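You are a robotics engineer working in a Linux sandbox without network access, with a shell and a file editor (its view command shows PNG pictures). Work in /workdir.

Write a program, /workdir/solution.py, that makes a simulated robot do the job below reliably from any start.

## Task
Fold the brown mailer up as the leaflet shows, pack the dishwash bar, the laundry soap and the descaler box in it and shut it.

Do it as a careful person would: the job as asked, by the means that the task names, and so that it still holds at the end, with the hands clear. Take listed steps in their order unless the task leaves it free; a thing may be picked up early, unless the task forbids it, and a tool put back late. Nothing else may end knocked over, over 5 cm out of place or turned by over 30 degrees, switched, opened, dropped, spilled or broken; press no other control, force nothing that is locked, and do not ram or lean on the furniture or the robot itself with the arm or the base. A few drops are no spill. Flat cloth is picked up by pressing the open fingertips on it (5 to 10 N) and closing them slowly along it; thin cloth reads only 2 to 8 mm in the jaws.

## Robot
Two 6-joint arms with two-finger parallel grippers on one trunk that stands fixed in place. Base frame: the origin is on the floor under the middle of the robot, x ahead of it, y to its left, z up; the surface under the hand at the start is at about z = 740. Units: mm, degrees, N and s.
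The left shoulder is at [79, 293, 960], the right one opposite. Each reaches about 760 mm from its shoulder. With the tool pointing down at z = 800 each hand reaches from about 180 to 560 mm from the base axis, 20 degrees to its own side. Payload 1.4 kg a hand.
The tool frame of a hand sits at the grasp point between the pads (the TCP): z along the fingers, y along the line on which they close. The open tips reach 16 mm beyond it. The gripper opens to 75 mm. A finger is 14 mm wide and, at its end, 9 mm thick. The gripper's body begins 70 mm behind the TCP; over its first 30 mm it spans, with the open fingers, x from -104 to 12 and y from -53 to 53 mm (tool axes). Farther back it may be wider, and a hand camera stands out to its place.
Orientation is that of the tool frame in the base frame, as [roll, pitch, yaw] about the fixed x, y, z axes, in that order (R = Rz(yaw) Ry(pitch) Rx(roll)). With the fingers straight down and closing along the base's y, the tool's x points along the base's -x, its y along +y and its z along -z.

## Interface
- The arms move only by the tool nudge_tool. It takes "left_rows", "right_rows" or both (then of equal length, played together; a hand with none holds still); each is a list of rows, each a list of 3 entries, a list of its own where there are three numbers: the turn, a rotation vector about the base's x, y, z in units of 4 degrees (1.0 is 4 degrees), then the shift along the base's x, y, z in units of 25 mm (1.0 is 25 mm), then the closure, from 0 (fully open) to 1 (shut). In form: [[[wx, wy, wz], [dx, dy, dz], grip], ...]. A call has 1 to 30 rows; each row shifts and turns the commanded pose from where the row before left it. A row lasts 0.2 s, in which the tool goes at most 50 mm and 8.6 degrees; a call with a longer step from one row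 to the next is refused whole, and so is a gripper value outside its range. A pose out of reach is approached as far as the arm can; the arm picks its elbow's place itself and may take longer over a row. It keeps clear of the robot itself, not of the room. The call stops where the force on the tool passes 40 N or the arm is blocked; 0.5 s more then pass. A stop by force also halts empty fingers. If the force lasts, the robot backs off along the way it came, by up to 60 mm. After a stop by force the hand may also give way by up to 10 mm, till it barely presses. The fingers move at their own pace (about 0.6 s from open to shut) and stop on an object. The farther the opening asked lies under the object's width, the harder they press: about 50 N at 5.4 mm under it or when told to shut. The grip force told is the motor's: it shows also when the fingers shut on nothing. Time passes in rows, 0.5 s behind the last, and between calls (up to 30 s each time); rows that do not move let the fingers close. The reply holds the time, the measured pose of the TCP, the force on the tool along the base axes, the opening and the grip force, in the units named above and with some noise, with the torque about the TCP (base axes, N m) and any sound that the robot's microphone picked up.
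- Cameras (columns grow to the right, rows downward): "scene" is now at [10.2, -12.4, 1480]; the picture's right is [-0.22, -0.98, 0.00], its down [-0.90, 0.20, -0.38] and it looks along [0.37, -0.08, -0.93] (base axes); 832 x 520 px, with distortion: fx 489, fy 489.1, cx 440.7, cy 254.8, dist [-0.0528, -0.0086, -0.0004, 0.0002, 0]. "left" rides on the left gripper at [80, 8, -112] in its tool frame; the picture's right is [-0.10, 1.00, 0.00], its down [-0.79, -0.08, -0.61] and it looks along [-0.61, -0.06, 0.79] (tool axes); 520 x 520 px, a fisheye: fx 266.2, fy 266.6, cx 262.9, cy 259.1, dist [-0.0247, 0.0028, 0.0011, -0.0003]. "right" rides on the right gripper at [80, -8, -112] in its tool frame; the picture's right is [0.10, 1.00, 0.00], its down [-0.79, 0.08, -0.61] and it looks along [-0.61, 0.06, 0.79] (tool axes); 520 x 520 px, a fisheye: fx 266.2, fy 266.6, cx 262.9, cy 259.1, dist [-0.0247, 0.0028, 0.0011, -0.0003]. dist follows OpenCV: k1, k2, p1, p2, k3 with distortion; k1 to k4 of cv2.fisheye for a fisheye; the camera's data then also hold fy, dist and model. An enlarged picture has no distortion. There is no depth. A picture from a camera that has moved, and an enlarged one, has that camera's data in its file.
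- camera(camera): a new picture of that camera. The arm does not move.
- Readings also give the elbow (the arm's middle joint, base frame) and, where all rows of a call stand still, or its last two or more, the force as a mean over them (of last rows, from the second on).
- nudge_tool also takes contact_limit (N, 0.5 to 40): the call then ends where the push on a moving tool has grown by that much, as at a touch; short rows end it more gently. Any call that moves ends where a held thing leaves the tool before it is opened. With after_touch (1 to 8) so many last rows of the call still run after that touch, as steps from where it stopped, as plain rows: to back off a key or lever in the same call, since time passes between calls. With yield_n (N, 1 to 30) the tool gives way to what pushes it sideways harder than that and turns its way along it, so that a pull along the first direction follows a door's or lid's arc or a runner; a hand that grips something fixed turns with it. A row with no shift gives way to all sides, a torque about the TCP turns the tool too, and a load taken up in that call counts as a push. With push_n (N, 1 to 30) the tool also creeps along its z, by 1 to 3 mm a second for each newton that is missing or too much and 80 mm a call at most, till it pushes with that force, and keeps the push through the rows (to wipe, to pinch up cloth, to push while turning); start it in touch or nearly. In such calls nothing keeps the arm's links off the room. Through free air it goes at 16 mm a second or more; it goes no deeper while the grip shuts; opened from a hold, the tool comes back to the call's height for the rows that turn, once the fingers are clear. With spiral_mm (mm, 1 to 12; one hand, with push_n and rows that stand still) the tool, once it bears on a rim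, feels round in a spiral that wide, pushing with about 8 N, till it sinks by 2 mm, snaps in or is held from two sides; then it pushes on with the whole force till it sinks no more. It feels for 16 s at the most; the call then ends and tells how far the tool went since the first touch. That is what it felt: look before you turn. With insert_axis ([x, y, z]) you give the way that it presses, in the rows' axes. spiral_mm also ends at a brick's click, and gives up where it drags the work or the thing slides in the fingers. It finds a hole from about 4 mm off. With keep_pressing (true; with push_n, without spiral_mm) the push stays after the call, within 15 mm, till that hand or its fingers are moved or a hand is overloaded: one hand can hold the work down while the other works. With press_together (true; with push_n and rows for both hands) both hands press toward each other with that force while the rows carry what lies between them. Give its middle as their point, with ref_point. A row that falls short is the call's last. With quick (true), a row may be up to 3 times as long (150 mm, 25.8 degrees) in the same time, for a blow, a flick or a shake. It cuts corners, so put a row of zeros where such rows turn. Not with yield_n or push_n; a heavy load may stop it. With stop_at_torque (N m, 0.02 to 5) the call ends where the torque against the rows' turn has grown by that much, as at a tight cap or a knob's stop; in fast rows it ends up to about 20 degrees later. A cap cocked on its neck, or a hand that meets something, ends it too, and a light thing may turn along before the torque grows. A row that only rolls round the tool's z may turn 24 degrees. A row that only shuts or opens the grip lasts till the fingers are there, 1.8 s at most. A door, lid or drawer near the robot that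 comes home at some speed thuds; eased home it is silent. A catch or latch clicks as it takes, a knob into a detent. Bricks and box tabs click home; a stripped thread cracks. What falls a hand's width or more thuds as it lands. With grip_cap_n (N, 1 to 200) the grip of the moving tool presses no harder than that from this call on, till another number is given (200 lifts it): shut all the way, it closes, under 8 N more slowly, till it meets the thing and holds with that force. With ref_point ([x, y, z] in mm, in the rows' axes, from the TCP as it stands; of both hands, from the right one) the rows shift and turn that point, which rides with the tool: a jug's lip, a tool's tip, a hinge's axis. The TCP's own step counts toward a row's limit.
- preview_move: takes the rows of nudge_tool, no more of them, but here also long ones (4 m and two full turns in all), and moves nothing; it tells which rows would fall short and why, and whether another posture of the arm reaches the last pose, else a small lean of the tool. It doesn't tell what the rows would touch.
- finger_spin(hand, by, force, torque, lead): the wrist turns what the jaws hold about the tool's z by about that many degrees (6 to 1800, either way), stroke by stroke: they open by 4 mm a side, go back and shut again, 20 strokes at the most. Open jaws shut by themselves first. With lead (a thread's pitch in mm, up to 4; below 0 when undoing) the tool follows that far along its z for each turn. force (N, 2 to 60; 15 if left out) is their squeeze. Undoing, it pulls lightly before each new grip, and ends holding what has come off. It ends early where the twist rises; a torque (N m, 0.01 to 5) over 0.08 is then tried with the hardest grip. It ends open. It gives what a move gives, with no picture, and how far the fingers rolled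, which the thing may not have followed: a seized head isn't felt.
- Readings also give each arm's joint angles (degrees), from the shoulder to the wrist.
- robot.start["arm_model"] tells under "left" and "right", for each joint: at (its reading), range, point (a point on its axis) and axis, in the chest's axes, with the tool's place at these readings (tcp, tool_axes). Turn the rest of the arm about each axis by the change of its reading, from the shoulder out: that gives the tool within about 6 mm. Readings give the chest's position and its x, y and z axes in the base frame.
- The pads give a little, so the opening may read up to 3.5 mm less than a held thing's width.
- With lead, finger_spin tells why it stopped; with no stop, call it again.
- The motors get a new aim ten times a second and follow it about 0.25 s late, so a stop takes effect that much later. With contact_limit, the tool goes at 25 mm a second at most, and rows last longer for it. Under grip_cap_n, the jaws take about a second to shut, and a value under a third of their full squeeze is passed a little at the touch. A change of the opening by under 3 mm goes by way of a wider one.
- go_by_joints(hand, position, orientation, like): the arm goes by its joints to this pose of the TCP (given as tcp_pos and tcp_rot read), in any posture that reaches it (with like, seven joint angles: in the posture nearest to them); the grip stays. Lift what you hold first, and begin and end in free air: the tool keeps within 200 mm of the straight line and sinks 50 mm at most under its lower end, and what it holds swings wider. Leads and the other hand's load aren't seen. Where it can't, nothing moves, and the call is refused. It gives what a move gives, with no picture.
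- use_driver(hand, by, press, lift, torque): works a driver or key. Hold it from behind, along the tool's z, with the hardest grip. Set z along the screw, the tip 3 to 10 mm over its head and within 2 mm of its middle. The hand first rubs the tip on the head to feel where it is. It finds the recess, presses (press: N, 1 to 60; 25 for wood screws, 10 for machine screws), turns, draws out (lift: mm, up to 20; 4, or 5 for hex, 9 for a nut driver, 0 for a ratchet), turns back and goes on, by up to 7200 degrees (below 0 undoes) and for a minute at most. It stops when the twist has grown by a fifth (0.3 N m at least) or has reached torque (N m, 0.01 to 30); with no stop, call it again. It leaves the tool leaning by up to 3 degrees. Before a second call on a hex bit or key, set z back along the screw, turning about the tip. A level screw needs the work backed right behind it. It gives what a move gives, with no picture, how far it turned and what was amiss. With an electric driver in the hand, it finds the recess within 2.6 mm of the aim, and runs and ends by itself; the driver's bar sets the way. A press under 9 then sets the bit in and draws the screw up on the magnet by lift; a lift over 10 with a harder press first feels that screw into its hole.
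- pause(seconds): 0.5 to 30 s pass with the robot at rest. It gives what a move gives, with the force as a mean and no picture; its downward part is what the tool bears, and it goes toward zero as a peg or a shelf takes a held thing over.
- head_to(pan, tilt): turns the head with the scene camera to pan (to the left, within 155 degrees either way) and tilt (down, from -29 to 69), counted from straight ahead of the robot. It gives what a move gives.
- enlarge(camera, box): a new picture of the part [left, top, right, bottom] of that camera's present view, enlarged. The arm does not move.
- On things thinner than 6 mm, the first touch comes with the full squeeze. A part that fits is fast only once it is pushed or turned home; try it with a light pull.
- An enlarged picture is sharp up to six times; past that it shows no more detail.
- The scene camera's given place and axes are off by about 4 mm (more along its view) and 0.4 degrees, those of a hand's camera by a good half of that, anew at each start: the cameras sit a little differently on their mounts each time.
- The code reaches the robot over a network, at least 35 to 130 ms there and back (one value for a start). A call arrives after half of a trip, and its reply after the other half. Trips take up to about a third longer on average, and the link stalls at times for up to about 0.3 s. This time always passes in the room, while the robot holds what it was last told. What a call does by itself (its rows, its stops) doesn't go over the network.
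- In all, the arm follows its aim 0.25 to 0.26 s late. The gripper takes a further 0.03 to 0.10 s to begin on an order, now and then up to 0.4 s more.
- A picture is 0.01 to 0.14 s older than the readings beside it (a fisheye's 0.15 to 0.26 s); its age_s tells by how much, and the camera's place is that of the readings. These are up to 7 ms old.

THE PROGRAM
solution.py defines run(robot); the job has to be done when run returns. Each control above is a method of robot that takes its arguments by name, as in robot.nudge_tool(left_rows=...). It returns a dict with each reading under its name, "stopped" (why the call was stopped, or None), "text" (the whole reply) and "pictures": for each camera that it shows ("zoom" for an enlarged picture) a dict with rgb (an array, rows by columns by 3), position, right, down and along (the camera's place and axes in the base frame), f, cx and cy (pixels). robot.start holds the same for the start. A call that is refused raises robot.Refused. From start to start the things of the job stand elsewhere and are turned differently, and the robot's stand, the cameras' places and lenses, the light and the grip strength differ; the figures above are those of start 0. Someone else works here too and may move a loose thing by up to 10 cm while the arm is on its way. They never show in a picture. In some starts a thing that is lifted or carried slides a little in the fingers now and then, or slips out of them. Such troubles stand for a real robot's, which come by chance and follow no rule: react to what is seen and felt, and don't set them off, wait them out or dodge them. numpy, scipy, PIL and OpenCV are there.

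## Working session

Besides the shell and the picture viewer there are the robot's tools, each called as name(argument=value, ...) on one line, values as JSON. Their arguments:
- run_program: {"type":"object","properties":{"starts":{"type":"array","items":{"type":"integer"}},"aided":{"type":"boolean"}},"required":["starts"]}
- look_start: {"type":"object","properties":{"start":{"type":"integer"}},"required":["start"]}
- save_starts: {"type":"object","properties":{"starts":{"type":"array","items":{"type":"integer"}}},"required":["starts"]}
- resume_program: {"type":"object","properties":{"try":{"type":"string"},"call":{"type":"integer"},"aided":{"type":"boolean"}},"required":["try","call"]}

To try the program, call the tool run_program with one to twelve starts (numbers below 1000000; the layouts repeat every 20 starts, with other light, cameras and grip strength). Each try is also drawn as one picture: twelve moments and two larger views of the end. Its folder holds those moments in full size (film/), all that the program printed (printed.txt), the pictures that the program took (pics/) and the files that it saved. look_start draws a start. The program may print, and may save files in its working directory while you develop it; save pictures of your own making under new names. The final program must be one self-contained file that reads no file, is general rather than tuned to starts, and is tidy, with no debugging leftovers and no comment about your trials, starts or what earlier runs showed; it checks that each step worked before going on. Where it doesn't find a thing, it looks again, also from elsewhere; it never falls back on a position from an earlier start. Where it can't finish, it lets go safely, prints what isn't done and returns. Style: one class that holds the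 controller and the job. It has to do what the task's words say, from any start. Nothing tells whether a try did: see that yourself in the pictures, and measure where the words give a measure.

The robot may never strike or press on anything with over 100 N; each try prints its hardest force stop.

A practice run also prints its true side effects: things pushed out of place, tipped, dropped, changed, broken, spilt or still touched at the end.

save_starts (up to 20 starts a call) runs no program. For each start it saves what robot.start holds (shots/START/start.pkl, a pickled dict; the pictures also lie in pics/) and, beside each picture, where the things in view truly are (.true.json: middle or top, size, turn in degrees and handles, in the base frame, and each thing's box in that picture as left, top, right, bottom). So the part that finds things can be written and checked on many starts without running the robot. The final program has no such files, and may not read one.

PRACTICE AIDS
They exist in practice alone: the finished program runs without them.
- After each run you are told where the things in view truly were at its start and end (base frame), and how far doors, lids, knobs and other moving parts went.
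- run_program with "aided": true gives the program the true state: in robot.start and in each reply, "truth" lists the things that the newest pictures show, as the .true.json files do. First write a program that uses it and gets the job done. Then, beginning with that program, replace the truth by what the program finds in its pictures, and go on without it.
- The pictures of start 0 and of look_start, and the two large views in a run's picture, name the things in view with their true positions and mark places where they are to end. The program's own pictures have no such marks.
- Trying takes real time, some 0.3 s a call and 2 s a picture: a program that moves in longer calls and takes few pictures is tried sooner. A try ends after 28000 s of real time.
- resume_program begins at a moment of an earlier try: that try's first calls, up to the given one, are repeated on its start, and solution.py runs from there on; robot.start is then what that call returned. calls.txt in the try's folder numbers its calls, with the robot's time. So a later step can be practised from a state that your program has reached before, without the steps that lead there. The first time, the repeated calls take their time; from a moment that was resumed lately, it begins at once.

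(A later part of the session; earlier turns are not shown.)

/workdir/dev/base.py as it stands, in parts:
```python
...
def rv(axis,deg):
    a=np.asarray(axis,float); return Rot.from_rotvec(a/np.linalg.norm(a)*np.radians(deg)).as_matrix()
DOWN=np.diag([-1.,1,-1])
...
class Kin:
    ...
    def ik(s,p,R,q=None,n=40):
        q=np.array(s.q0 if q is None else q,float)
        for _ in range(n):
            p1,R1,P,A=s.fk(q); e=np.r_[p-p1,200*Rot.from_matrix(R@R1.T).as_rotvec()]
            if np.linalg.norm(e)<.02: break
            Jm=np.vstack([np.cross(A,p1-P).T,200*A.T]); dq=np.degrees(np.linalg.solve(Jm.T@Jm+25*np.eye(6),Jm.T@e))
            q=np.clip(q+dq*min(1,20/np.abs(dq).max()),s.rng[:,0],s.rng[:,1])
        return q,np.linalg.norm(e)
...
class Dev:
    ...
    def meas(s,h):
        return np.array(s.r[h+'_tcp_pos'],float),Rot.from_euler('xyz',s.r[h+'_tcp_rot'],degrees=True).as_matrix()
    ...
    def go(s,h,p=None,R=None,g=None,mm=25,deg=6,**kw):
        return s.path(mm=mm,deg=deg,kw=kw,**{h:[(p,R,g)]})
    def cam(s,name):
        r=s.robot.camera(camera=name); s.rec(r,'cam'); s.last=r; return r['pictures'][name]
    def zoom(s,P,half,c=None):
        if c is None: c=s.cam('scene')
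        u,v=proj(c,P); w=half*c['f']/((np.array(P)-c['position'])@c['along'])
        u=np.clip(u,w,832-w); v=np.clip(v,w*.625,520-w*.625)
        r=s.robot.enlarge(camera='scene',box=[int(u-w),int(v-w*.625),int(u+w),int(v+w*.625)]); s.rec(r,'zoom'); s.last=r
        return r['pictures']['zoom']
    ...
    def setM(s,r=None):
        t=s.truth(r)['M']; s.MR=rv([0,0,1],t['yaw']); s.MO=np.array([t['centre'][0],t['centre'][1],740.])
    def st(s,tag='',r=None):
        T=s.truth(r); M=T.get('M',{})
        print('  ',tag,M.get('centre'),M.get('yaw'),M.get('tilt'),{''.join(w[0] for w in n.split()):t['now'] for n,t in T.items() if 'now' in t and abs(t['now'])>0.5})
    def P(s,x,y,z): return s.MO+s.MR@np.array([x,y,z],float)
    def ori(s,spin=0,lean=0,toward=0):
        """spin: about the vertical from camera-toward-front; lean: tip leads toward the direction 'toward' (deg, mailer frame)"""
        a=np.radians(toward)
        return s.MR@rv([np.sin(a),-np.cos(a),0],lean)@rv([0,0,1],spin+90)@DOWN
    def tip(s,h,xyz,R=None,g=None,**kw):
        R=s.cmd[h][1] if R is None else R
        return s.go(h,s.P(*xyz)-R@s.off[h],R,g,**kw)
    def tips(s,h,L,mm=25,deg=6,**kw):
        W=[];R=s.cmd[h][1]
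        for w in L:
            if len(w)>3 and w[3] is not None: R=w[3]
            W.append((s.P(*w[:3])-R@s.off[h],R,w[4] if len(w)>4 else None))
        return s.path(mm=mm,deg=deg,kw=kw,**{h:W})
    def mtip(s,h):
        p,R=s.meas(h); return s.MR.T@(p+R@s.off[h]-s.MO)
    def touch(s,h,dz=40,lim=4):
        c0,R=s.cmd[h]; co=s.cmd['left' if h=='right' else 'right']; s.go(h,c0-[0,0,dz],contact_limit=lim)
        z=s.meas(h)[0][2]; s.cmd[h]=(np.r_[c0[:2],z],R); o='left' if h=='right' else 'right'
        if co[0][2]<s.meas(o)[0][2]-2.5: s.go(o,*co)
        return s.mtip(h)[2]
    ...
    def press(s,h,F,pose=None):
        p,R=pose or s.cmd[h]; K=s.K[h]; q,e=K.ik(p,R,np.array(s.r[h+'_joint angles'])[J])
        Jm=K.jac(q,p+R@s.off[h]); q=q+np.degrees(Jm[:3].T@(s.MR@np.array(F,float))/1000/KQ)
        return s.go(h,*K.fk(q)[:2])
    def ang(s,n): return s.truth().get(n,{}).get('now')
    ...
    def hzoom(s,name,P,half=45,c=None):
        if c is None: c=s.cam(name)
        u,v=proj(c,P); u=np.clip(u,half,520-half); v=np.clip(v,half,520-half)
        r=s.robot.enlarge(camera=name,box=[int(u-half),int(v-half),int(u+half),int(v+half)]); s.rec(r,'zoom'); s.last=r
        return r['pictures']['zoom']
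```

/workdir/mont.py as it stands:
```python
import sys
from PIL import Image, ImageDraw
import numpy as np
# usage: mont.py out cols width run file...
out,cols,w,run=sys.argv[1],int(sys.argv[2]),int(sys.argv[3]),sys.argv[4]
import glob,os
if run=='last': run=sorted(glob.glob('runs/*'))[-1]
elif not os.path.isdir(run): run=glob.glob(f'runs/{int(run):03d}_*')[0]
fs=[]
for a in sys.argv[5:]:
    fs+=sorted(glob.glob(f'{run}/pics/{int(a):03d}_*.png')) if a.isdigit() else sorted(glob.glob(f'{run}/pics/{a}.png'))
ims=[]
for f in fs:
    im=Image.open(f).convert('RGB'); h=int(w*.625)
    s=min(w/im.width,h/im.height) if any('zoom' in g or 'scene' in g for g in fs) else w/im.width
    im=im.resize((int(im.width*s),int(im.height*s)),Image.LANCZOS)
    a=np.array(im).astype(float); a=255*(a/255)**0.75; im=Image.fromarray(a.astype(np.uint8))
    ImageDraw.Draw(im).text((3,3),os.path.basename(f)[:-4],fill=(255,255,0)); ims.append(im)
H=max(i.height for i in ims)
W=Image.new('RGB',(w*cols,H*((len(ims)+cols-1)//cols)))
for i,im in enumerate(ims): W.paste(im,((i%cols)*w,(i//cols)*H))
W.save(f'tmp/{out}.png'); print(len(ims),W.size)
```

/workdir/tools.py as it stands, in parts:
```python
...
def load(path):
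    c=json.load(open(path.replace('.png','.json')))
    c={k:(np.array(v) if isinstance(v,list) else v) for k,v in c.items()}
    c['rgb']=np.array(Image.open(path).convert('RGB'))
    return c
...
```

run_program(starts=[12,14,19], aided=true)

```text
start 12: the program ran to its end; ended at 84 s after 58 calls; force stops 0; side effects: parcel is still touched; picture: runs/014_start12/film.png
truly, at the start (base frame, mm): brown mailer middle [376.0, -54.0, 741.0], turned -97.0 degrees; dishwash bar middle [590.0, 147.0, 752.0], turned 8.0 degrees; brown mailer inside top [380.0, -55.0, 743.0], turned -97.0 degrees; laundry soap middle [572.0, 230.0, 752.0], turned 12.0 degrees; descaler box middle [555.0, 313.0, 752.0], turned 15.0 degrees; bath cleaner card middle [296.0, 624.0, 778.0], turned -90.0 degrees; shelf divider middle [360.0, 447.0, 775.0], turned 0.0 degrees; floor wash card middle [296.0, 736.0, 778.0], turned -90.0 degrees; shelf divider middle [410.0, 447.0, 775.0], turned 0.0 degrees; brown mailer front wall middle [279.0, -42.0, 741.0], turned to 0.0 degrees (shut 90.0, open 0.0); brown mailer right front ear middle [263.0, -175.0, 741.0], turned to -0.0 degrees (shut 90.0, open 0.0); shelf divider middle [460.0, 447.0, 775.0], turned 0.0 degrees; card holder middle [295.0, 792.0, 750.0], turned -90.0 degrees; divider holder middle [460.0, 447.0, 750.0], turned -90.0 degrees; brown mailer right outer wall middle [358.0, -193.0, 741.0], turned to 0.0 degrees (shut 90.0, open 0.0); brown mailer left front ear middle [298.0, 92.0, 741.0], turned to -0.0 degrees (shut 90.0, open 0.0)
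truly, at the end (base frame, mm): brown mailer middle [377.0, -58.0, 741.0], turned -95.0 degrees; dishwash bar middle [590.0, 147.0, 752.0], turned 8.0 degrees; brown mailer inside top [381.0, -58.0, 743.0], turned -95.0 degrees; laundry soap middle [572.0, 230.0, 752.0], turned 12.0 degrees; descaler box middle [555.0, 313.0, 752.0], turned 15.0 degrees; brown mailer right back ear middle [462.0, -200.0, 742.0], turned to 0.3 degrees (shut 90.0, open 0.0); brown mailer left outer wall middle [389.0, 82.0, 742.0], turned to 0.0 degrees (shut 90.0, open 0.0); brown mailer right wall top middle [362.0, -232.0, 742.0], turned to 0.0 degrees (shut 90.0, open 0.0); brown mailer right inner wall middle [360.0, -266.0, 742.0], turned to 0.0 degrees (shut 90.0, open 0.0); brown mailer right outer wall middle [365.0, -197.0, 742.0], turned to 0.0 degrees (shut 90.0, open 0.0); brown mailer left wall top middle [392.0, 116.0, 742.0], turned to -0.0 degrees (shut 90.0, open 0.0); brown mailer left front ear middle [292.0, 85.0, 742.0], turned to 0.0 degrees (shut 90.0, open 0.0); brown mailer left back ear middle [485.0, 68.0, 742.0], turned to 0.0 degrees (shut 90.0, open 0.0); brown mailer front wall middle [280.0, -50.0, 742.0], turned to 0.1 degrees (shut 90.0, open 0.0); brown mailer back wall middle [475.0, -66.0, 741.0], turned to 0.0 degrees (shut 90.0, open 0.0); brown mailer right lid wing middle [562.0, -195.0, 742.0], turned to 0.1 degrees (shut 90.0, open 0.0)
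truly, parts that move: brown mailer front wall turns from 90 (shut) to 0 (open) degrees: 0 at the start, 0 to 0.1 on the way, 0.1 at the end; brown mailer right front ear turns from 90 (shut) to 0 (open) degrees: -0 at the start, -0 to -0 on the way, -0 at the end; brown mailer right outer wall turns from 90 (shut) to 0 (open) degrees: 0 at the start, 0 to 0.1 on the way, 0 at the end; brown mailer left front ear turns from 90 (shut) to 0 (open) degrees: -0 at the start, -0 to -0 on the way, 0 at the end; brown mailer right inner wall turns from 90 (shut) to 0 (open) degrees: 0 at the start, 0 to 0 on the way, 0 at the end; brown mailer right wall top turns from 90 (shut) to 0 (open) degrees: 0 at the start, 0 to 0 on the way, 0 at the end; brown mailer right back ear turns from 90 (shut) to 0 (open) degrees: 0 at the start, 0 to 5.8 on the way, 0.3 at the end; brown mailer right lid wing turns from 90 (shut) to 0 (open) degrees: 0 at the start, 0 to 0.1 on the way, 0.1 at the end
 left cmd [-88.    1.5 -12.2] tip [-72.7   0.3  -0. ] F [ 1.2  0.  12.9] w 0.2 
0 0 16 z -0.1 in [172.6  91.5  -0.2] [ 5.8 -1.5  3.7] -0.0 up [171.6  92.7   4.5] 3.6
0 8 16 z 1.1 in [172.4  91.   -0.1] [ 7.  -1.1  5.4] -0.0 up [172.   92.3   4.8] 3.7
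0 0 8 z -0.1 in [174.4  91.8  -0.3] [ 2.4 -0.4  2.5] 0.5 up [174.1  92.    5. ] 4.5
-45 0 16 z 0.3 in [175.7  91.6  -0.1] [ 7.5 -1.3  7.4] 0.4 up [174.6  93.1   4. ] 3.3
-80 0 16 z -0.4 in [173.7  91.3  -0.6] [ 8.3 -1.5  8.7] 0.3 up [171.7  93.4   4.1] 3.3
-80 -6 16 z 0.2 in [171.9  93.2   0.2] [ 7.4 -0.4  3.3] 0.4 up [171.1  94.1   5.4] 4.6
-80 6 16 z 1.1 in [185.   91.3  -1.3] [13.6 -1.4 16.6] 0.2 up [170.9  93.4   2.6] 1.2
-80 -6 8 z -0.0 in [172.9  93.6  -0.3] [ 4.8 -2.4  4.4] 1.0 up [172.5  94.1   6.2] 5.8
    [377.0, -58.0, 741.0] -95.0 0 {}

start 14: the program ran to its end; ended at 87 s after 58 calls; force stops 0; side effects: parcel is still touched; picture: runs/014_start14/film.png
truly, at the start (base frame, mm): brown mailer middle [324.0, -141.0, 741.0], turned -85.0 degrees; dishwash bar middle [511.0, 231.0, 752.0], turned 101.0 degrees; brown mailer inside top [328.0, -141.0, 743.0], turned -85.0 degrees; laundry soap middle [428.0, 210.0, 752.0], turned 104.0 degrees; descaler box middle [346.0, 190.0, 752.0], turned 107.0 degrees; brown mailer left outer wall middle [312.0, -2.0, 741.0], turned to 0.0 degrees (shut 90.0, open 0.0); brown mailer back wall middle [422.0, -132.0, 741.0], turned to -0.0 degrees (shut 90.0, open 0.0); brown mailer front wall middle [227.0, -150.0, 741.0], turned to 0.0 degrees (shut 90.0, open 0.0); brown mailer left wall top middle [309.0, 33.0, 741.0], turned to 0.0 degrees (shut 90.0, open 0.0); brown mailer left back ear middle [409.0, 2.0, 741.0], turned to 0.0 degrees (shut 90.0, open 0.0); brown mailer left front ear middle [216.0, -15.0, 741.0], turned to -0.0 degrees (shut 90.0, open 0.0); bath cleaner card middle [246.0, 574.0, 778.0], turned -90.0 degrees; shelf divider middle [310.0, 397.0, 775.0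], turned 0.0 degrees; brown mailer left inner wall middle [306.0, 67.0, 741.0], turned to 0.0 degrees (shut 90.0, open 0.0); shelf divider middle [360.0, 397.0, 775.0], turned 0.0 degrees; brown mailer right outer wall middle [336.0, -280.0, 741.0], turned to 0.0 degrees (shut 90.0, open 0.0)
truly, at the end (base frame, mm): brown mailer middle [327.0, -146.0, 741.0], turned -82.0 degrees; dishwash bar middle [511.0, 231.0, 752.0], turned 101.0 degrees; brown mailer inside top [331.0, -145.0, 743.0], turned -82.0 degrees; laundry soap middle [428.0, 210.0, 752.0], turned 104.0 degrees; descaler box middle [346.0, 190.0, 752.0], turned 107.0 degrees; brown mailer right back ear middle [442.0, -266.0, 742.0], turned to 0.2 degrees (shut 90.0, open 0.0); brown mailer left outer wall middle [308.0, -7.0, 742.0], turned to 0.0 degrees (shut 90.0, open 0.0); brown mailer right wall top middle [352.0, -319.0, 742.0], turned to 0.0 degrees (shut 90.0, open 0.0); brown mailer right inner wall middle [357.0, -353.0, 742.0], turned to 0.0 degrees (shut 90.0, open 0.0); brown mailer right outer wall middle [347.0, -284.0, 742.0], turned to 0.0 degrees (shut 90.0, open 0.0); brown mailer left wall top middle [303.0, 28.0, 742.0], turned to -0.0 degrees (shut 90.0, open 0.0); brown mailer left back ear middle [405.0, 1.0, 742.0], turned to 0.0 degrees (shut 90.0, open 0.0); brown mailer left front ear middle [213.0, -25.0, 742.0], turned to 0.0 degrees (shut 90.0, open 0.0); brown mailer back wall middle [425.0, -132.0, 741.0], turned to 0.0 degrees (shut 90.0, open 0.0); brown mailer front wall middle [231.0, -159.0, 742.0], turned to 0.1 degrees (shut 90.0, open 0.0); brown mailer left inner wall middle [298.0, 62.0, 742.0], turned to -0.0 degrees (shut 90.0, open 0.0)
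truly, parts that move: brown mailer left outer wall turns from 90 (shut) to 0 (open) degrees: 0 at the start, 0 to 0 on the way, 0 at the end; brown mailer back wall turns from 90 (shut) to 0 (open) degrees: -0 at the start, -0 to -0 on the way, 0 at the end; brown mailer front wall turns from 90 (shut) to 0 (open) degrees: 0 at the start, 0 to 0.1 on the way, 0.1 at the end; brown mailer left wall top turns from 90 (shut) to 0 (open) degrees: 0 at the start, 0 to 0 on the way, -0 at the end; brown mailer left back ear turns from 90 (shut) to 0 (open) degrees: 0 at the start, 0 to 0 on the way, 0 at the end; brown mailer left front ear turns from 90 (shut) to 0 (open) degrees: -0 at the start, -0 to -0 on the way, 0 at the end; brown mailer left inner wall turns from 90 (shut) to 0 (open) degrees: 0 at the start, 0 to 0 on the way, -0 at the end; brown mailer right outer wall turns from 90 (shut) to 0 (open) degrees: 0 at the start, 0 to 0.1 on the way, 0 at the end
 left cmd [-96.4  -0.5  -7.7] tip [-73.5   0.8   6.7] F [ 2.7  1.2 14. ] w 0.0 
0 0 16 z -0.5 in [173.   92.6   0.2] [6.4 1.7 2. ] -0.0 up [173.1  93.    6.9] 5.8
0 8 16 z 0.3 in [174.1  93.    0.3] [6.  1.5 4.1] -0.0 up [173.1  93.7   6.8] 5.0
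0 0 8 z -0.4 in [175.6  92.   -0.5] [ 1.8 -2.   3.3] 0.1 up [174.6  92.1   6.4] 5.5
-45 0 16 z -0.3 in [177.1  93.6  -0.2] [ 8.9  2.4 10.6] 0.1 up [175.   95.2   5.4] 4.1
-80 0 16 z 0.0 in [183.5  92.4   0. ] [10.7 -0.5 13.5] 0.2 up [171.6  94.6   4.8] 2.8
-80 -6 16 z 0.9 in [181.3  91.9   1.4] [8.7 0.9 8.8] 0.8 up [171.7  93.4   6.1] 4.0
-80 6 16 z 0.4 in [180.6  92.5  -1. ] [11.8 -2.  13.2] 0.6 up [171.6  94.2   3.7] 2.6
-80 -6 8 z 0.8 in [173.3  92.7   1.4] [ 4.  -0.4  2.1] 0.8 up [172.8  92.4   7.2] 5.8
    [327.0, -146.0, 741.0] -82.0 0 {}

start 19: the program crashed; ended at 10 s after 4 calls; force stops 0; side effects: none; picture: runs/014_start19/film.png
truly, at the start (base frame, mm): brown mailer middle [432.0, -200.0, 741.0], turned -97.0 degrees; dishwash bar middle [481.0, 129.0, 752.0], turned -93.0 degrees; brown mailer inside top [436.0, -201.0, 743.0], turned -97.0 degrees; laundry soap middle [566.0, 129.0, 752.0], turned -90.0 degrees; descaler box middle [651.0, 130.0, 752.0], turned -86.0 degrees; brown mailer front wall middle [335.0, -188.0, 741.0], turned to 0.0 degrees (shut 90.0, open 0.0); bath cleaner card middle [346.0, 474.0, 778.0], turned -90.0 degrees; brown mailer right front ear middle [320.0, -322.0, 741.0], turned to -0.0 degrees (shut 90.0, open 0.0); brown mailer left front ear middle [353.0, -54.0, 741.0], turned to -0.0 degrees (shut 90.0, open 0.0); brown mailer right outer wall middle [415.0, -339.0, 741.0], turned to 0.0 degrees (shut 90.0, open 0.0); floor wash card middle [346.0, 586.0, 778.0], turned -90.0 degrees; brown mailer left outer wall middle [450.0, -61.0, 741.0], turned to 0.0 degrees (shut 90.0, open 0.0); brown mailer right wall top middle [411.0, -374.0, 741.0], turned to 0.0 degrees (shut 90.0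, open 0.0); brown mailer back wall middle [530.0, -212.0, 741.0], turned to -0.0 degrees (shut 90.0, open 0.0); shelf divider middle [410.0, 297.0, 775.0], turned 0.0 degrees; brown mailer left wall top middle [454.0, -27.0, 741.0], turned to 0.0 degrees (shut 90.0, open 0.0)
truly, at the end (base frame, mm): brown mailer middle [432.0, -200.0, 741.0], turned -97.0 degrees; dishwash bar middle [481.0, 129.0, 752.0], turned -93.0 degrees; brown mailer inside top [436.0, -201.0, 743.0], turned -97.0 degrees; laundry soap middle [566.0, 129.0, 752.0], turned -90.0 degrees; descaler box middle [651.0, 130.0, 752.0], turned -86.0 degrees; brown mailer left outer wall middle [450.0, -61.0, 741.0], turned to 0.0 degrees (shut 90.0, open 0.0); brown mailer left wall top middle [454.0, -27.0, 741.0], turned to 0.0 degrees (shut 90.0, open 0.0); brown mailer left front ear middle [353.0, -54.0, 741.0], turned to -0.0 degrees (shut 90.0, open 0.0); brown mailer left inner wall middle [458.0, 7.0, 741.0], turned to 0.0 degrees (shut 90.0, open 0.0); brown mailer left back ear middle [545.0, -78.0, 741.0], turned to 0.0 degrees (shut 90.0, open 0.0); brown mailer front wall middle [335.0, -188.0, 741.0], turned to 0.0 degrees (shut 90.0, open 0.0); brown mailer right outer wall middle [415.0, -339.0, 741.0], turned to 0.0 degrees (shut 90.0, open 0.0); brown mailer right wall top middle [411.0, -374.0, 741.0], turned to 0.0 degrees (shut 90.0, open 0.0); brown mailer back wall middle [530.0, -212.0, 741.0], turned to -0.0 degrees (shut 90.0, open 0.0); brown mailer right front ear middle [320.0, -322.0, 741.0], turned to -0.0 degrees (shut 90.0, open 0.0); brown mailer right inner wall middle [406.0, -408.0, 741.0], turned to 0.0 degrees (shut 90.0, open 0.0)
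truly, parts that move: brown mailer front wall turns from 90 (shut) to 0 (open) degrees: 0 at the start, 0 to 0 on the way, 0 at the end; brown mailer right front ear turns from 90 (shut) to 0 (open) degrees: -0 at the start, -0 to -0 on the way, -0 at the end; brown mailer left front ear turns from 90 (shut) to 0 (open) degrees: -0 at the start, -0 to -0 on the way, -0 at the end; brown mailer right outer wall turns from 90 (shut) to 0 (open) degrees: 0 at the start, 0 to 0 on the way, 0 at the end; brown mailer left outer wall turns from 90 (shut) to 0 (open) degrees: 0 at the start, 0 to 0 on the way, 0 at the end; brown mailer right wall top turns from 90 (shut) to 0 (open) degrees: 0 at the start, 0 to 0 on the way, 0 at the end; brown mailer back wall turns from 90 (shut) to 0 (open) degrees: -0 at the start, -0 to -0 on the way, -0 at the end; brown mailer left wall top turns from 90 (shut) to 0 (open) degrees: 0 at the start, 0 to 0 on the way, 0 at the end
SHORT left hand out of reach, approached as far as the arm can: row 25 (row 25: the arm can't take that pose from this posture; short by 10.0 mm and 0.0 degrees)
Traceback (most recent call last):
  File "solution.py", line 148, in run
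    d.tip('left',(-70,0,40),d.ori(0,20,0),1)
    ~~~~~^^^^^^^^^^^^^^^^^^^^^^^^^^^^^^^^^^^
  File "solution.py", line 112, in tip
    return s.go(h,s.P(*xyz)-R@s.off[h],R,g,**kw)
           ~~~~^^^^^^^^^^^^^^^^^^^^^^^^^^^^^^^^^
  File "solution.py", line 89, in go
    return s.path(mm=mm,deg=deg,kw=kw,**{h:[(p,R,g)]})
           ~~~~~~^^^^^^^^^^^^^^^^^^^^^^^^^^^^^^^^^^^^^
  File "solution.py", line 82, in path
    if s.strict: raise Short
                 ^^^^^^^^^^^
<run_path>.Short
```

```bash
cd /workdir && cat >> dev/base.py <<'E'
    def hold(s,h,xy,R,F=18):
        s.off[h]=np.array([0,0,16.]); s.tip(h,(*xy,40),R,1); z=s.touch(h,80); s.press(h,(0,0,-F)); return z
    def up(s,h,z=120):
        t=s.mtip(h); s.tip(h,(t[0],t[1],z))
    def scoop(s,h,H,u,L,R,pre=8):
        H=np.array(H,float);u=np.array(u,float)
        s.off[h]=np.array([0,0,16.]); s.tips(h,[(*(H+u*(L+22)),max(30,s.mtip(h)[2]),R,1),(*(H+u*(L+22)),14)])
        z=s.touch(h,40); s.tips(h,[(*(H+u*(L+6-pre)),z-.5)],mm=5); return z
    def fold(s,h,H,u,L,R,name,top=178,pre=8,steps=(20,45,70,100,140)):
        H=np.array(H,float);u=np.array(u,float); z=s.scoop(h,H,u,L,R,pre)
        def pt(a):
            c,sn=np.cos(np.radians(a)),np.sin(np.radians(a))
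            r=L-np.interp(a,[35,90],[0,13]); lead=np.interp(a,[0,35,90,120,170],[6-pre,6-pre,8,6,0])
            return (*(H+u*(r*c+lead)),z+r*sn+np.interp(a,[100,178],[0,5]))
        a0=0;out=[]
        for A in [a for a in steps if a<top]+[top]:
            s.tips(h,[pt(a) for a in np.linspace(a0,A,int((A-a0)/(4 if a0<20 else 8))+2)[1:]]); a0=A
            out.append((A,s.ang(name),(s.MR.T@s.r[h+'_contact_force']).round().tolist()))
        print(name,out); return z
E
cat > dev/e6.py <<'E'
def run(robot):
    d=Dev(robot); d.setM()
    robot.head_to(pan=-15,tilt=62)
    d.go('right',[400,-300,900],None,1)
    d.hold('left',(-70,20),d.ori(0,20,0)); d.st()
    c=d.cam('scene')
    d.fold('right',(105,95),(1,0),62,d.ori(0,0,0),'right back ear'); d.up('right',100); d.st()
    d.fold('right',(97,205),(1,0),53,d.ori(0,15,90),'right lid wing'); d.up('right',100); d.st()
    d.zoom(d.P(100,150,20),170,c)
    d.fold('right',(60,-66.5),(0,-1),62.3,d.ori(90,0,0),'front wall'); d.up('right',100); d.st()
    d.zoom(d.P(50,0,20),200,c)
E
cat dev/base.py dev/e6.py > solution.py
cat > show.sh <<'E'
#!/bin/bash
cat $(ls -d runs/* | tail -1)/printed.txt | cut -c1-260
E
chmod +x show.sh
```

```text
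(no output)
```

run_program(starts=[12], aided=true)

```text
start 12: the program ran to its end; ended at 68 s after 41 calls; force stops 0; side effects: parcel is still touched; picture: runs/015_start12/film.png
truly, at the start (base frame, mm): brown mailer middle [376.0, -54.0, 741.0], turned -97.0 degrees; dishwash bar middle [590.0, 147.0, 752.0], turned 8.0 degrees; brown mailer inside top [380.0, -55.0, 743.0], turned -97.0 degrees; laundry soap middle [572.0, 230.0, 752.0], turned 12.0 degrees; descaler box middle [555.0, 313.0, 752.0], turned 15.0 degrees; bath cleaner card middle [296.0, 624.0, 778.0], turned -90.0 degrees; shelf divider middle [360.0, 447.0, 775.0], turned 0.0 degrees; floor wash card middle [296.0, 736.0, 778.0], turned -90.0 degrees; shelf divider middle [410.0, 447.0, 775.0], turned 0.0 degrees; brown mailer front wall middle [279.0, -42.0, 741.0], turned to 0.0 degrees (shut 90.0, open 0.0); brown mailer right front ear middle [263.0, -175.0, 741.0], turned to -0.0 degrees (shut 90.0, open 0.0); shelf divider middle [460.0, 447.0, 775.0], turned 0.0 degrees; card holder middle [295.0, 792.0, 750.0], turned -90.0 degrees; divider holder middle [460.0, 447.0, 750.0], turned -90.0 degrees; brown mailer right outer wall middle [358.0, -193.0, 741.0], turned to 0.0 degrees (shut 90.0, open 0.0); brown mailer left front ear middle [298.0, 92.0, 741.0], turned to -0.0 degrees (shut 90.0, open 0.0)
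truly, at the end (base frame, mm): brown mailer middle [378.0, -57.0, 741.0], turned -96.0 degrees; dishwash bar middle [590.0, 147.0, 752.0], turned 8.0 degrees; brown mailer inside top [382.0, -58.0, 743.0], turned -96.0 degrees; laundry soap middle [572.0, 230.0, 752.0], turned 12.0 degrees; descaler box middle [555.0, 313.0, 752.0], turned 15.0 degrees; brown mailer left outer wall middle [393.0, 82.0, 742.0], turned to 0.1 degrees (shut 90.0, open 0.0); brown mailer left back ear middle [488.0, 67.0, 742.0], turned to 0.0 degrees (shut 90.0, open 0.0); brown mailer left wall top middle [396.0, 117.0, 742.0], turned to -0.0 degrees (shut 90.0, open 0.0); brown mailer back wall middle [476.0, -68.0, 741.0], turned to 0.0 degrees (shut 90.0, open 0.0); brown mailer left front ear middle [296.0, 87.0, 742.0], turned to 0.0 degrees (shut 90.0, open 0.0); brown mailer left inner wall middle [400.0, 151.0, 742.0], turned to -0.0 degrees (shut 90.0, open 0.0); brown mailer front wall middle [281.0, -47.0, 742.0], turned to 0.1 degrees (shut 90.0, open 0.0); brown mailer right outer wall middle [363.0, -196.0, 742.0], turned to 0.0 degrees (shut 90.0, open 0.0); brown mailer right back ear middle [463.0, -173.0, 771.0], turned to 88.5 degrees (shut 90.0, open 0.0); brown mailer right front ear middle [267.0, -181.0, 742.0], turned to 0.0 degrees (shut 90.0, open 0.0); brown mailer right wall top middle [359.0, -231.0, 742.0], turned to -0.0 degrees (shut 90.0, open 0.0)
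truly, parts that move: brown mailer front wall turns from 90 (shut) to 0 (open) degrees: 0 at the start, 0 to 0.1 on the way, 0.1 at the end; brown mailer right front ear turns from 90 (shut) to 0 (open) degrees: -0 at the start, -0 to -0 on the way, 0 at the end; brown mailer right outer wall turns from 90 (shut) to 0 (open) degrees: 0 at the start, 0 to 0 on the way, 0 at the end; brown mailer left front ear turns from 90 (shut) to 0 (open) degrees: -0 at the start, -0 to -0 on the way, 0 at the end; brown mailer right inner wall turns from 90 (shut) to 0 (open) degrees: 0 at the start, 0 to 0 on the way, -0 at the end; brown mailer right wall top turns from 90 (shut) to 0 (open) degrees: 0 at the start, 0 to 0 on the way, -0 at the end; brown mailer right back ear turns from 90 (shut) to 0 (open) degrees: 0 at the start, 0 to 172 on the way, 88.5 at the end; brown mailer right lid wing turns from 90 (shut) to 0 (open) degrees: 0 at the start, 0 to 0 on the way, 0 at the end
    [376.0, -54.0, 741.0] -97.0 0 {}
right back ear [(20, 17.0, [2.0, 1.0, -1.0]), (45, 39.8, [4.0, 0.0, 1.0]), (70, 59.0, [6.0, 0.0, 6.0]), (100, 93.7, [2.0, -2.0, 6.0]), (140, 139.6, [2.0, -4.0, 1.0]), (178, 172.0, [1.0, -1.0, 6.0])]
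    [376.0, -55.0, 741.0] -97.0 0 {'rbe': 89.2}
right lid wing [(20, 0.0, [0.0, -3.0, -1.0]), (45, 0.0, [-2.0, 4.0, -0.0]), (70, 0.0, [1.0, -3.0, -0.0]), (100, 0.0, [-0.0, 2.0, 1.0]), (140, 0.0, [1.0, -3.0, -1.0]), (178, 0.0, [1.0, 0.0, 0.0])]
    [376.0, -56.0, 741.0] -97.0 0 {'rbe': 88.6}
front wall [(20, 0.1, [-0.0, -0.0, -1.0]), (45, 0.1, [1.0, -1.0, -1.0]), (70, 0.1, [2.0, -2.0, 1.0]), (100, 0.1, [0.0, -2.0, 1.0]), (140, 0.1, [1.0, -1.0, -0.0]), (178, 0.1, [-0.0, -1.0, 1.0])]
    [378.0, -57.0, 741.0] -96.0 0 {'rbe': 88.5}
```

```bash
cd /workdir && cat > lg.py <<'E'
import pickle,sys,glob,numpy as np
from scipy.spatial.transform import Rotation as Rot
np.set_printoptions(precision=1,suppress=True,linewidth=220)
run=sorted(glob.glob('runs/*'))[-1] if sys.argv[1]=='last' else glob.glob(f'runs/{sys.argv[1]}*')[0]
L=pickle.load(open(run+'/log.pkl','rb')); h=sys.argv[2]; a,b=int(sys.argv[3]),int(sys.argv[4])
M=None
for i,(tag,r,cmd,pics) in enumerate(L):
    for t in r.get('truth',[]):
        if t['name']=='brown mailer': M=t
    if not a<=i<b or h+'_tcp_pos' not in r: continue
    MR=Rot.from_euler('z',M['yaw'],degrees=True).as_matrix(); MO=np.r_[M['centre'][:2],740]
    R=Rot.from_euler('xyz',r[h+'_tcp_rot'],degrees=True).as_matrix(); p=np.array(r[h+'_tcp_pos'])
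    c=cmd[h]
    A={''.join(w[0] for w in t['name'].split()[2:]):t['now'] for t in r.get('truth',[]) if abs(t.get('now',0))>.5}
    print(i,tag,r['t'],'cmd',MR.T@(c[0]+16*c[1][:,2]-MO),'tip',MR.T@(p+16*R[:,2]-MO),'F',MR.T@r[h+'_contact_force'],'w',r[h+'_gripper_width'],M['centre'][:2],M['yaw'],A,(r['stopped'] or '')[:30])
E
python3 lg.py last right 14 34; python3 mont.py a 2 700 last '*zoom'
```

```text
14 move 29.9 cmd [55.  94.9  6.4] tip [59.9 93.7  9.9] F [ 1.5 -1.2  5.6] w 0.0 [376.0, -55.0] -97.0 {'rbe': 172.0} 
15 move 31.3 cmd [ 59.9  93.7 100. ] tip [61.3 95.3 97.5] F [-1.6  1.9  0. ] w 0.0 [376.0, -55.0] -97.0 {'rbe': 89.2} 
16 move 34.0 cmd [171.  204.9  14. ] tip [172.1 206.2  14.7] F [ 0.1 -3.5 -0.1] w 0.0 [376.0, -55.0] -97.0 {'rbe': 88.6} 
17 move 35.2 cmd [170.  204.8 -26. ] tip [170.8 205.    7.7] F [-0.5  0.2 -0.4] w 0.0 [376.0, -56.0] -97.0 {'rbe': 88.6} stopped in row 1 (right hand):
18 move 36.2 cmd [170.  204.8   7.7] tip [170.7 205.1   7.7] F [-0.6  0.6 -0.3] w 0.0 [376.0, -56.0] -97.0 {'rbe': 88.6} 
19 move 37.8 cmd [146.  204.8   7.2] tip [145.5 205.7   8.3] F [ 1.7 -5.2  0.6] w 0.0 [376.0, -56.0] -97.0 {'rbe': 88.6} 
20 move 39.6 cmd [142.8 204.8  25.9] tip [142.1 204.5  25.5] F [ 0.4 -3.2 -0.8] w 0.0 [376.0, -56.0] -97.0 {'rbe': 88.6} 
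21 move 41.0 cmd [130.6 204.8  43.5] tip [129.8 205.   44.1] F [-2.1  4.  -0.3] w 0.0 [376.0, -56.0] -97.0 {'rbe': 88.6} 
22 move 42.4 cmd [114.7 204.8  49.8] tip [113.5 205.2  50.9] F [ 1.2 -3.  -0.3] w 0.0 [376.0, -56.0] -97.0 {'rbe': 88.6} 
23 move 43.8 cmd [ 95.4 204.8  47.1] tip [ 93.9 205.2  49.1] F [-0.5  2.2  1.1] w 0.0 [376.0, -56.0] -97.0 {'rbe': 88.6} 
24 move 45.6 cmd [ 68.  204.8  36. ] tip [ 67.1 205.4  37.1] F [ 1.3 -3.2 -0.9] w 0.0 [376.0, -56.0] -97.0 {'rbe': 88.6} 
25 move 47.1 cmd [ 55.  204.8  14.1] tip [ 54.5 205.1  15.9] F [0.7 0.2 0.5] w 0.0 [376.0, -56.0] -97.0 {'rbe': 88.6} 
26 move 48.5 cmd [ 54.5 205.1 100. ] tip [ 54.  204.8  99.9] F [ 0.8 -1.8  0.7] w 0.0 [376.0, -56.0] -97.0 {'rbe': 88.6} 
28 move 53.3 cmd [  58. -151.   14.] tip [  55.9 -150.9   14.1] F [-0.2 -0.4  1.7] w 0.0 [376.0, -56.0] -97.0 {} 
29 move 54.8 cmd [  57.  -151.2  -26. ] tip [  55.9 -151.2    0.9] F [-1.6  0.4  2. ] w 0.0 [376.0, -57.0] -97.0 {} stopped in row 2 (right hand):
30 move 55.8 cmd [  57.  -151.2    0.9] tip [  55.9 -151.1    0.9] F [-1.5 -0.3  1. ] w 0.0 [376.0, -57.0] -97.0 {} 
31 move 57.4 cmd [  54.9 -129.1    0.4] tip [  55.4 -139.5    0.9] F [ 0.5 -4.2  0.6] w 0.0 [377.0, -57.0] -96.0 {} 
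32 move 59.2 cmd [  55.1 -126.4   22.2] tip [  53.6 -128.5   21.3] F [-0.1 -0.  -1.2] w 0.0 [378.0, -57.0] -96.0 {} 
33 move 60.6 cmd [  55.3 -112.    43.3] tip [  53.9 -114.3   41.9] F [ 0.5 -1.4 -1.3] w 0.0 [378.0, -57.0] -96.0 {} 
2 (1400, 435)
```

View /workdir/runs/015_start12/film.png

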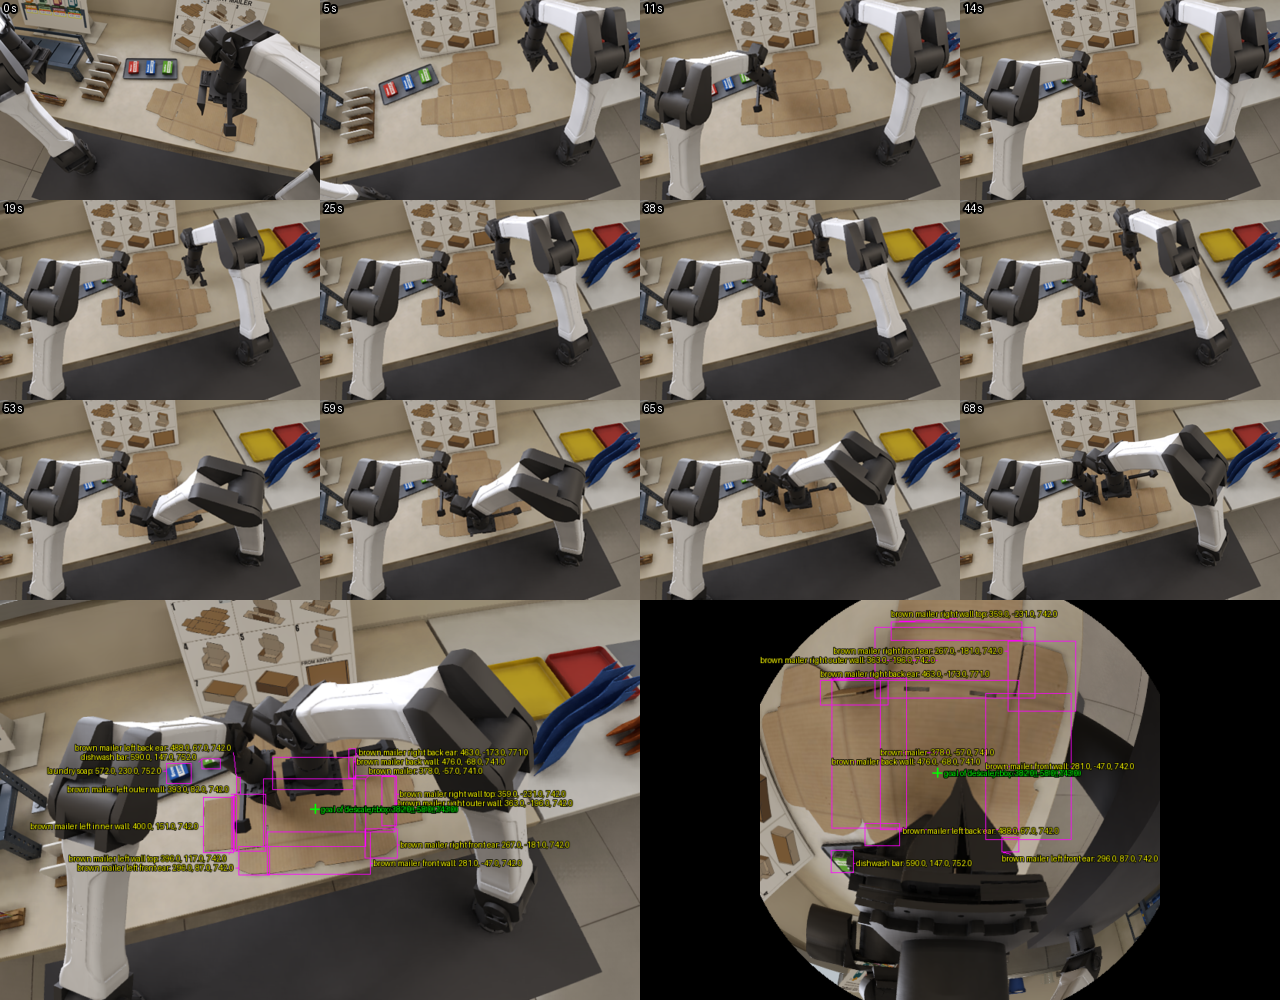

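```bash
cd /workdir && cat > dev/e7.py <<'E'
def run(robot):
    d=Dev(robot); d.setM(); d.strict=False
    robot.head_to(pan=-15,tilt=62)
    rng=np.random.default_rng(1)
    d.go('left',[300,480,1000])
    for h,sg in (('right',-1),('left',1)):
        K=d.K[h]; n=0
        for g in (0,1):
            d.go(h,None,None,g); d.go(h,None,None,g); c=d.cam(h); d.hzoom(h,d.meas(h)[0]+16*d.meas(h)[1][:,2],90,c)
        while n<20:
            tip=d.P(rng.uniform(-180,180) if h=='right' else rng.uniform(-200,60),rng.uniform(-60,200),rng.uniform(50,140))
            R=d.ori(rng.uniform(-70,70)-sg*25,rng.uniform(0,30),rng.uniform(0,360))
            p=tip-16*R[:,2]; q,e=K.ik(p,R,np.array(d.r[h+'_joint angles'])[J])
            cam=p+R@[80,0,-112]; w=p+R@[-44,0,-200]
            if e>.1 or min(p[0],cam[0],w[0])<240 or (q<K.rng[:,0]+8).any() or (q>K.rng[:,1]-8).any() or max(p[0],w[0]+60)>560: continue
            d.go(h,p,R,1,mm=40,deg=8); d.cam(h); n+=1
        d.go(h,[300,sg*480,1000],DOWN@rv([0,0,1],0))
        if h=='right': d.go('left',[330,150,950])
    c=d.cam('scene'); d.zoom(d.P(0,80,0),330,c)
E
cat dev/base.py dev/e7.py > solution.py; python3 -c "
from tools import *
c=load('runs/014_start12/pics/'+sorted(__import__('os').listdir('runs/014_start12/pics'))[7]); print({k:v for k,v in c.items() if k!='rgb'})"
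```

```text
{'position': array([ 319.4, -307.2, 1012.8]), 'right': array([-0.097 ,  0.9953,  0.0015]), 'down': array([0.7876, 0.0758, 0.6115]), 'along': array([ 0.6086,  0.0605, -0.7912]), 'f': 266.2, 'cx': 262.9, 'cy': 259.1, 'fy': 266.6, 'dist': array([-0.0247,  0.0028,  0.0011, -0.0003]), 'model': 'fisheye', 'age_s': 0.247}
```

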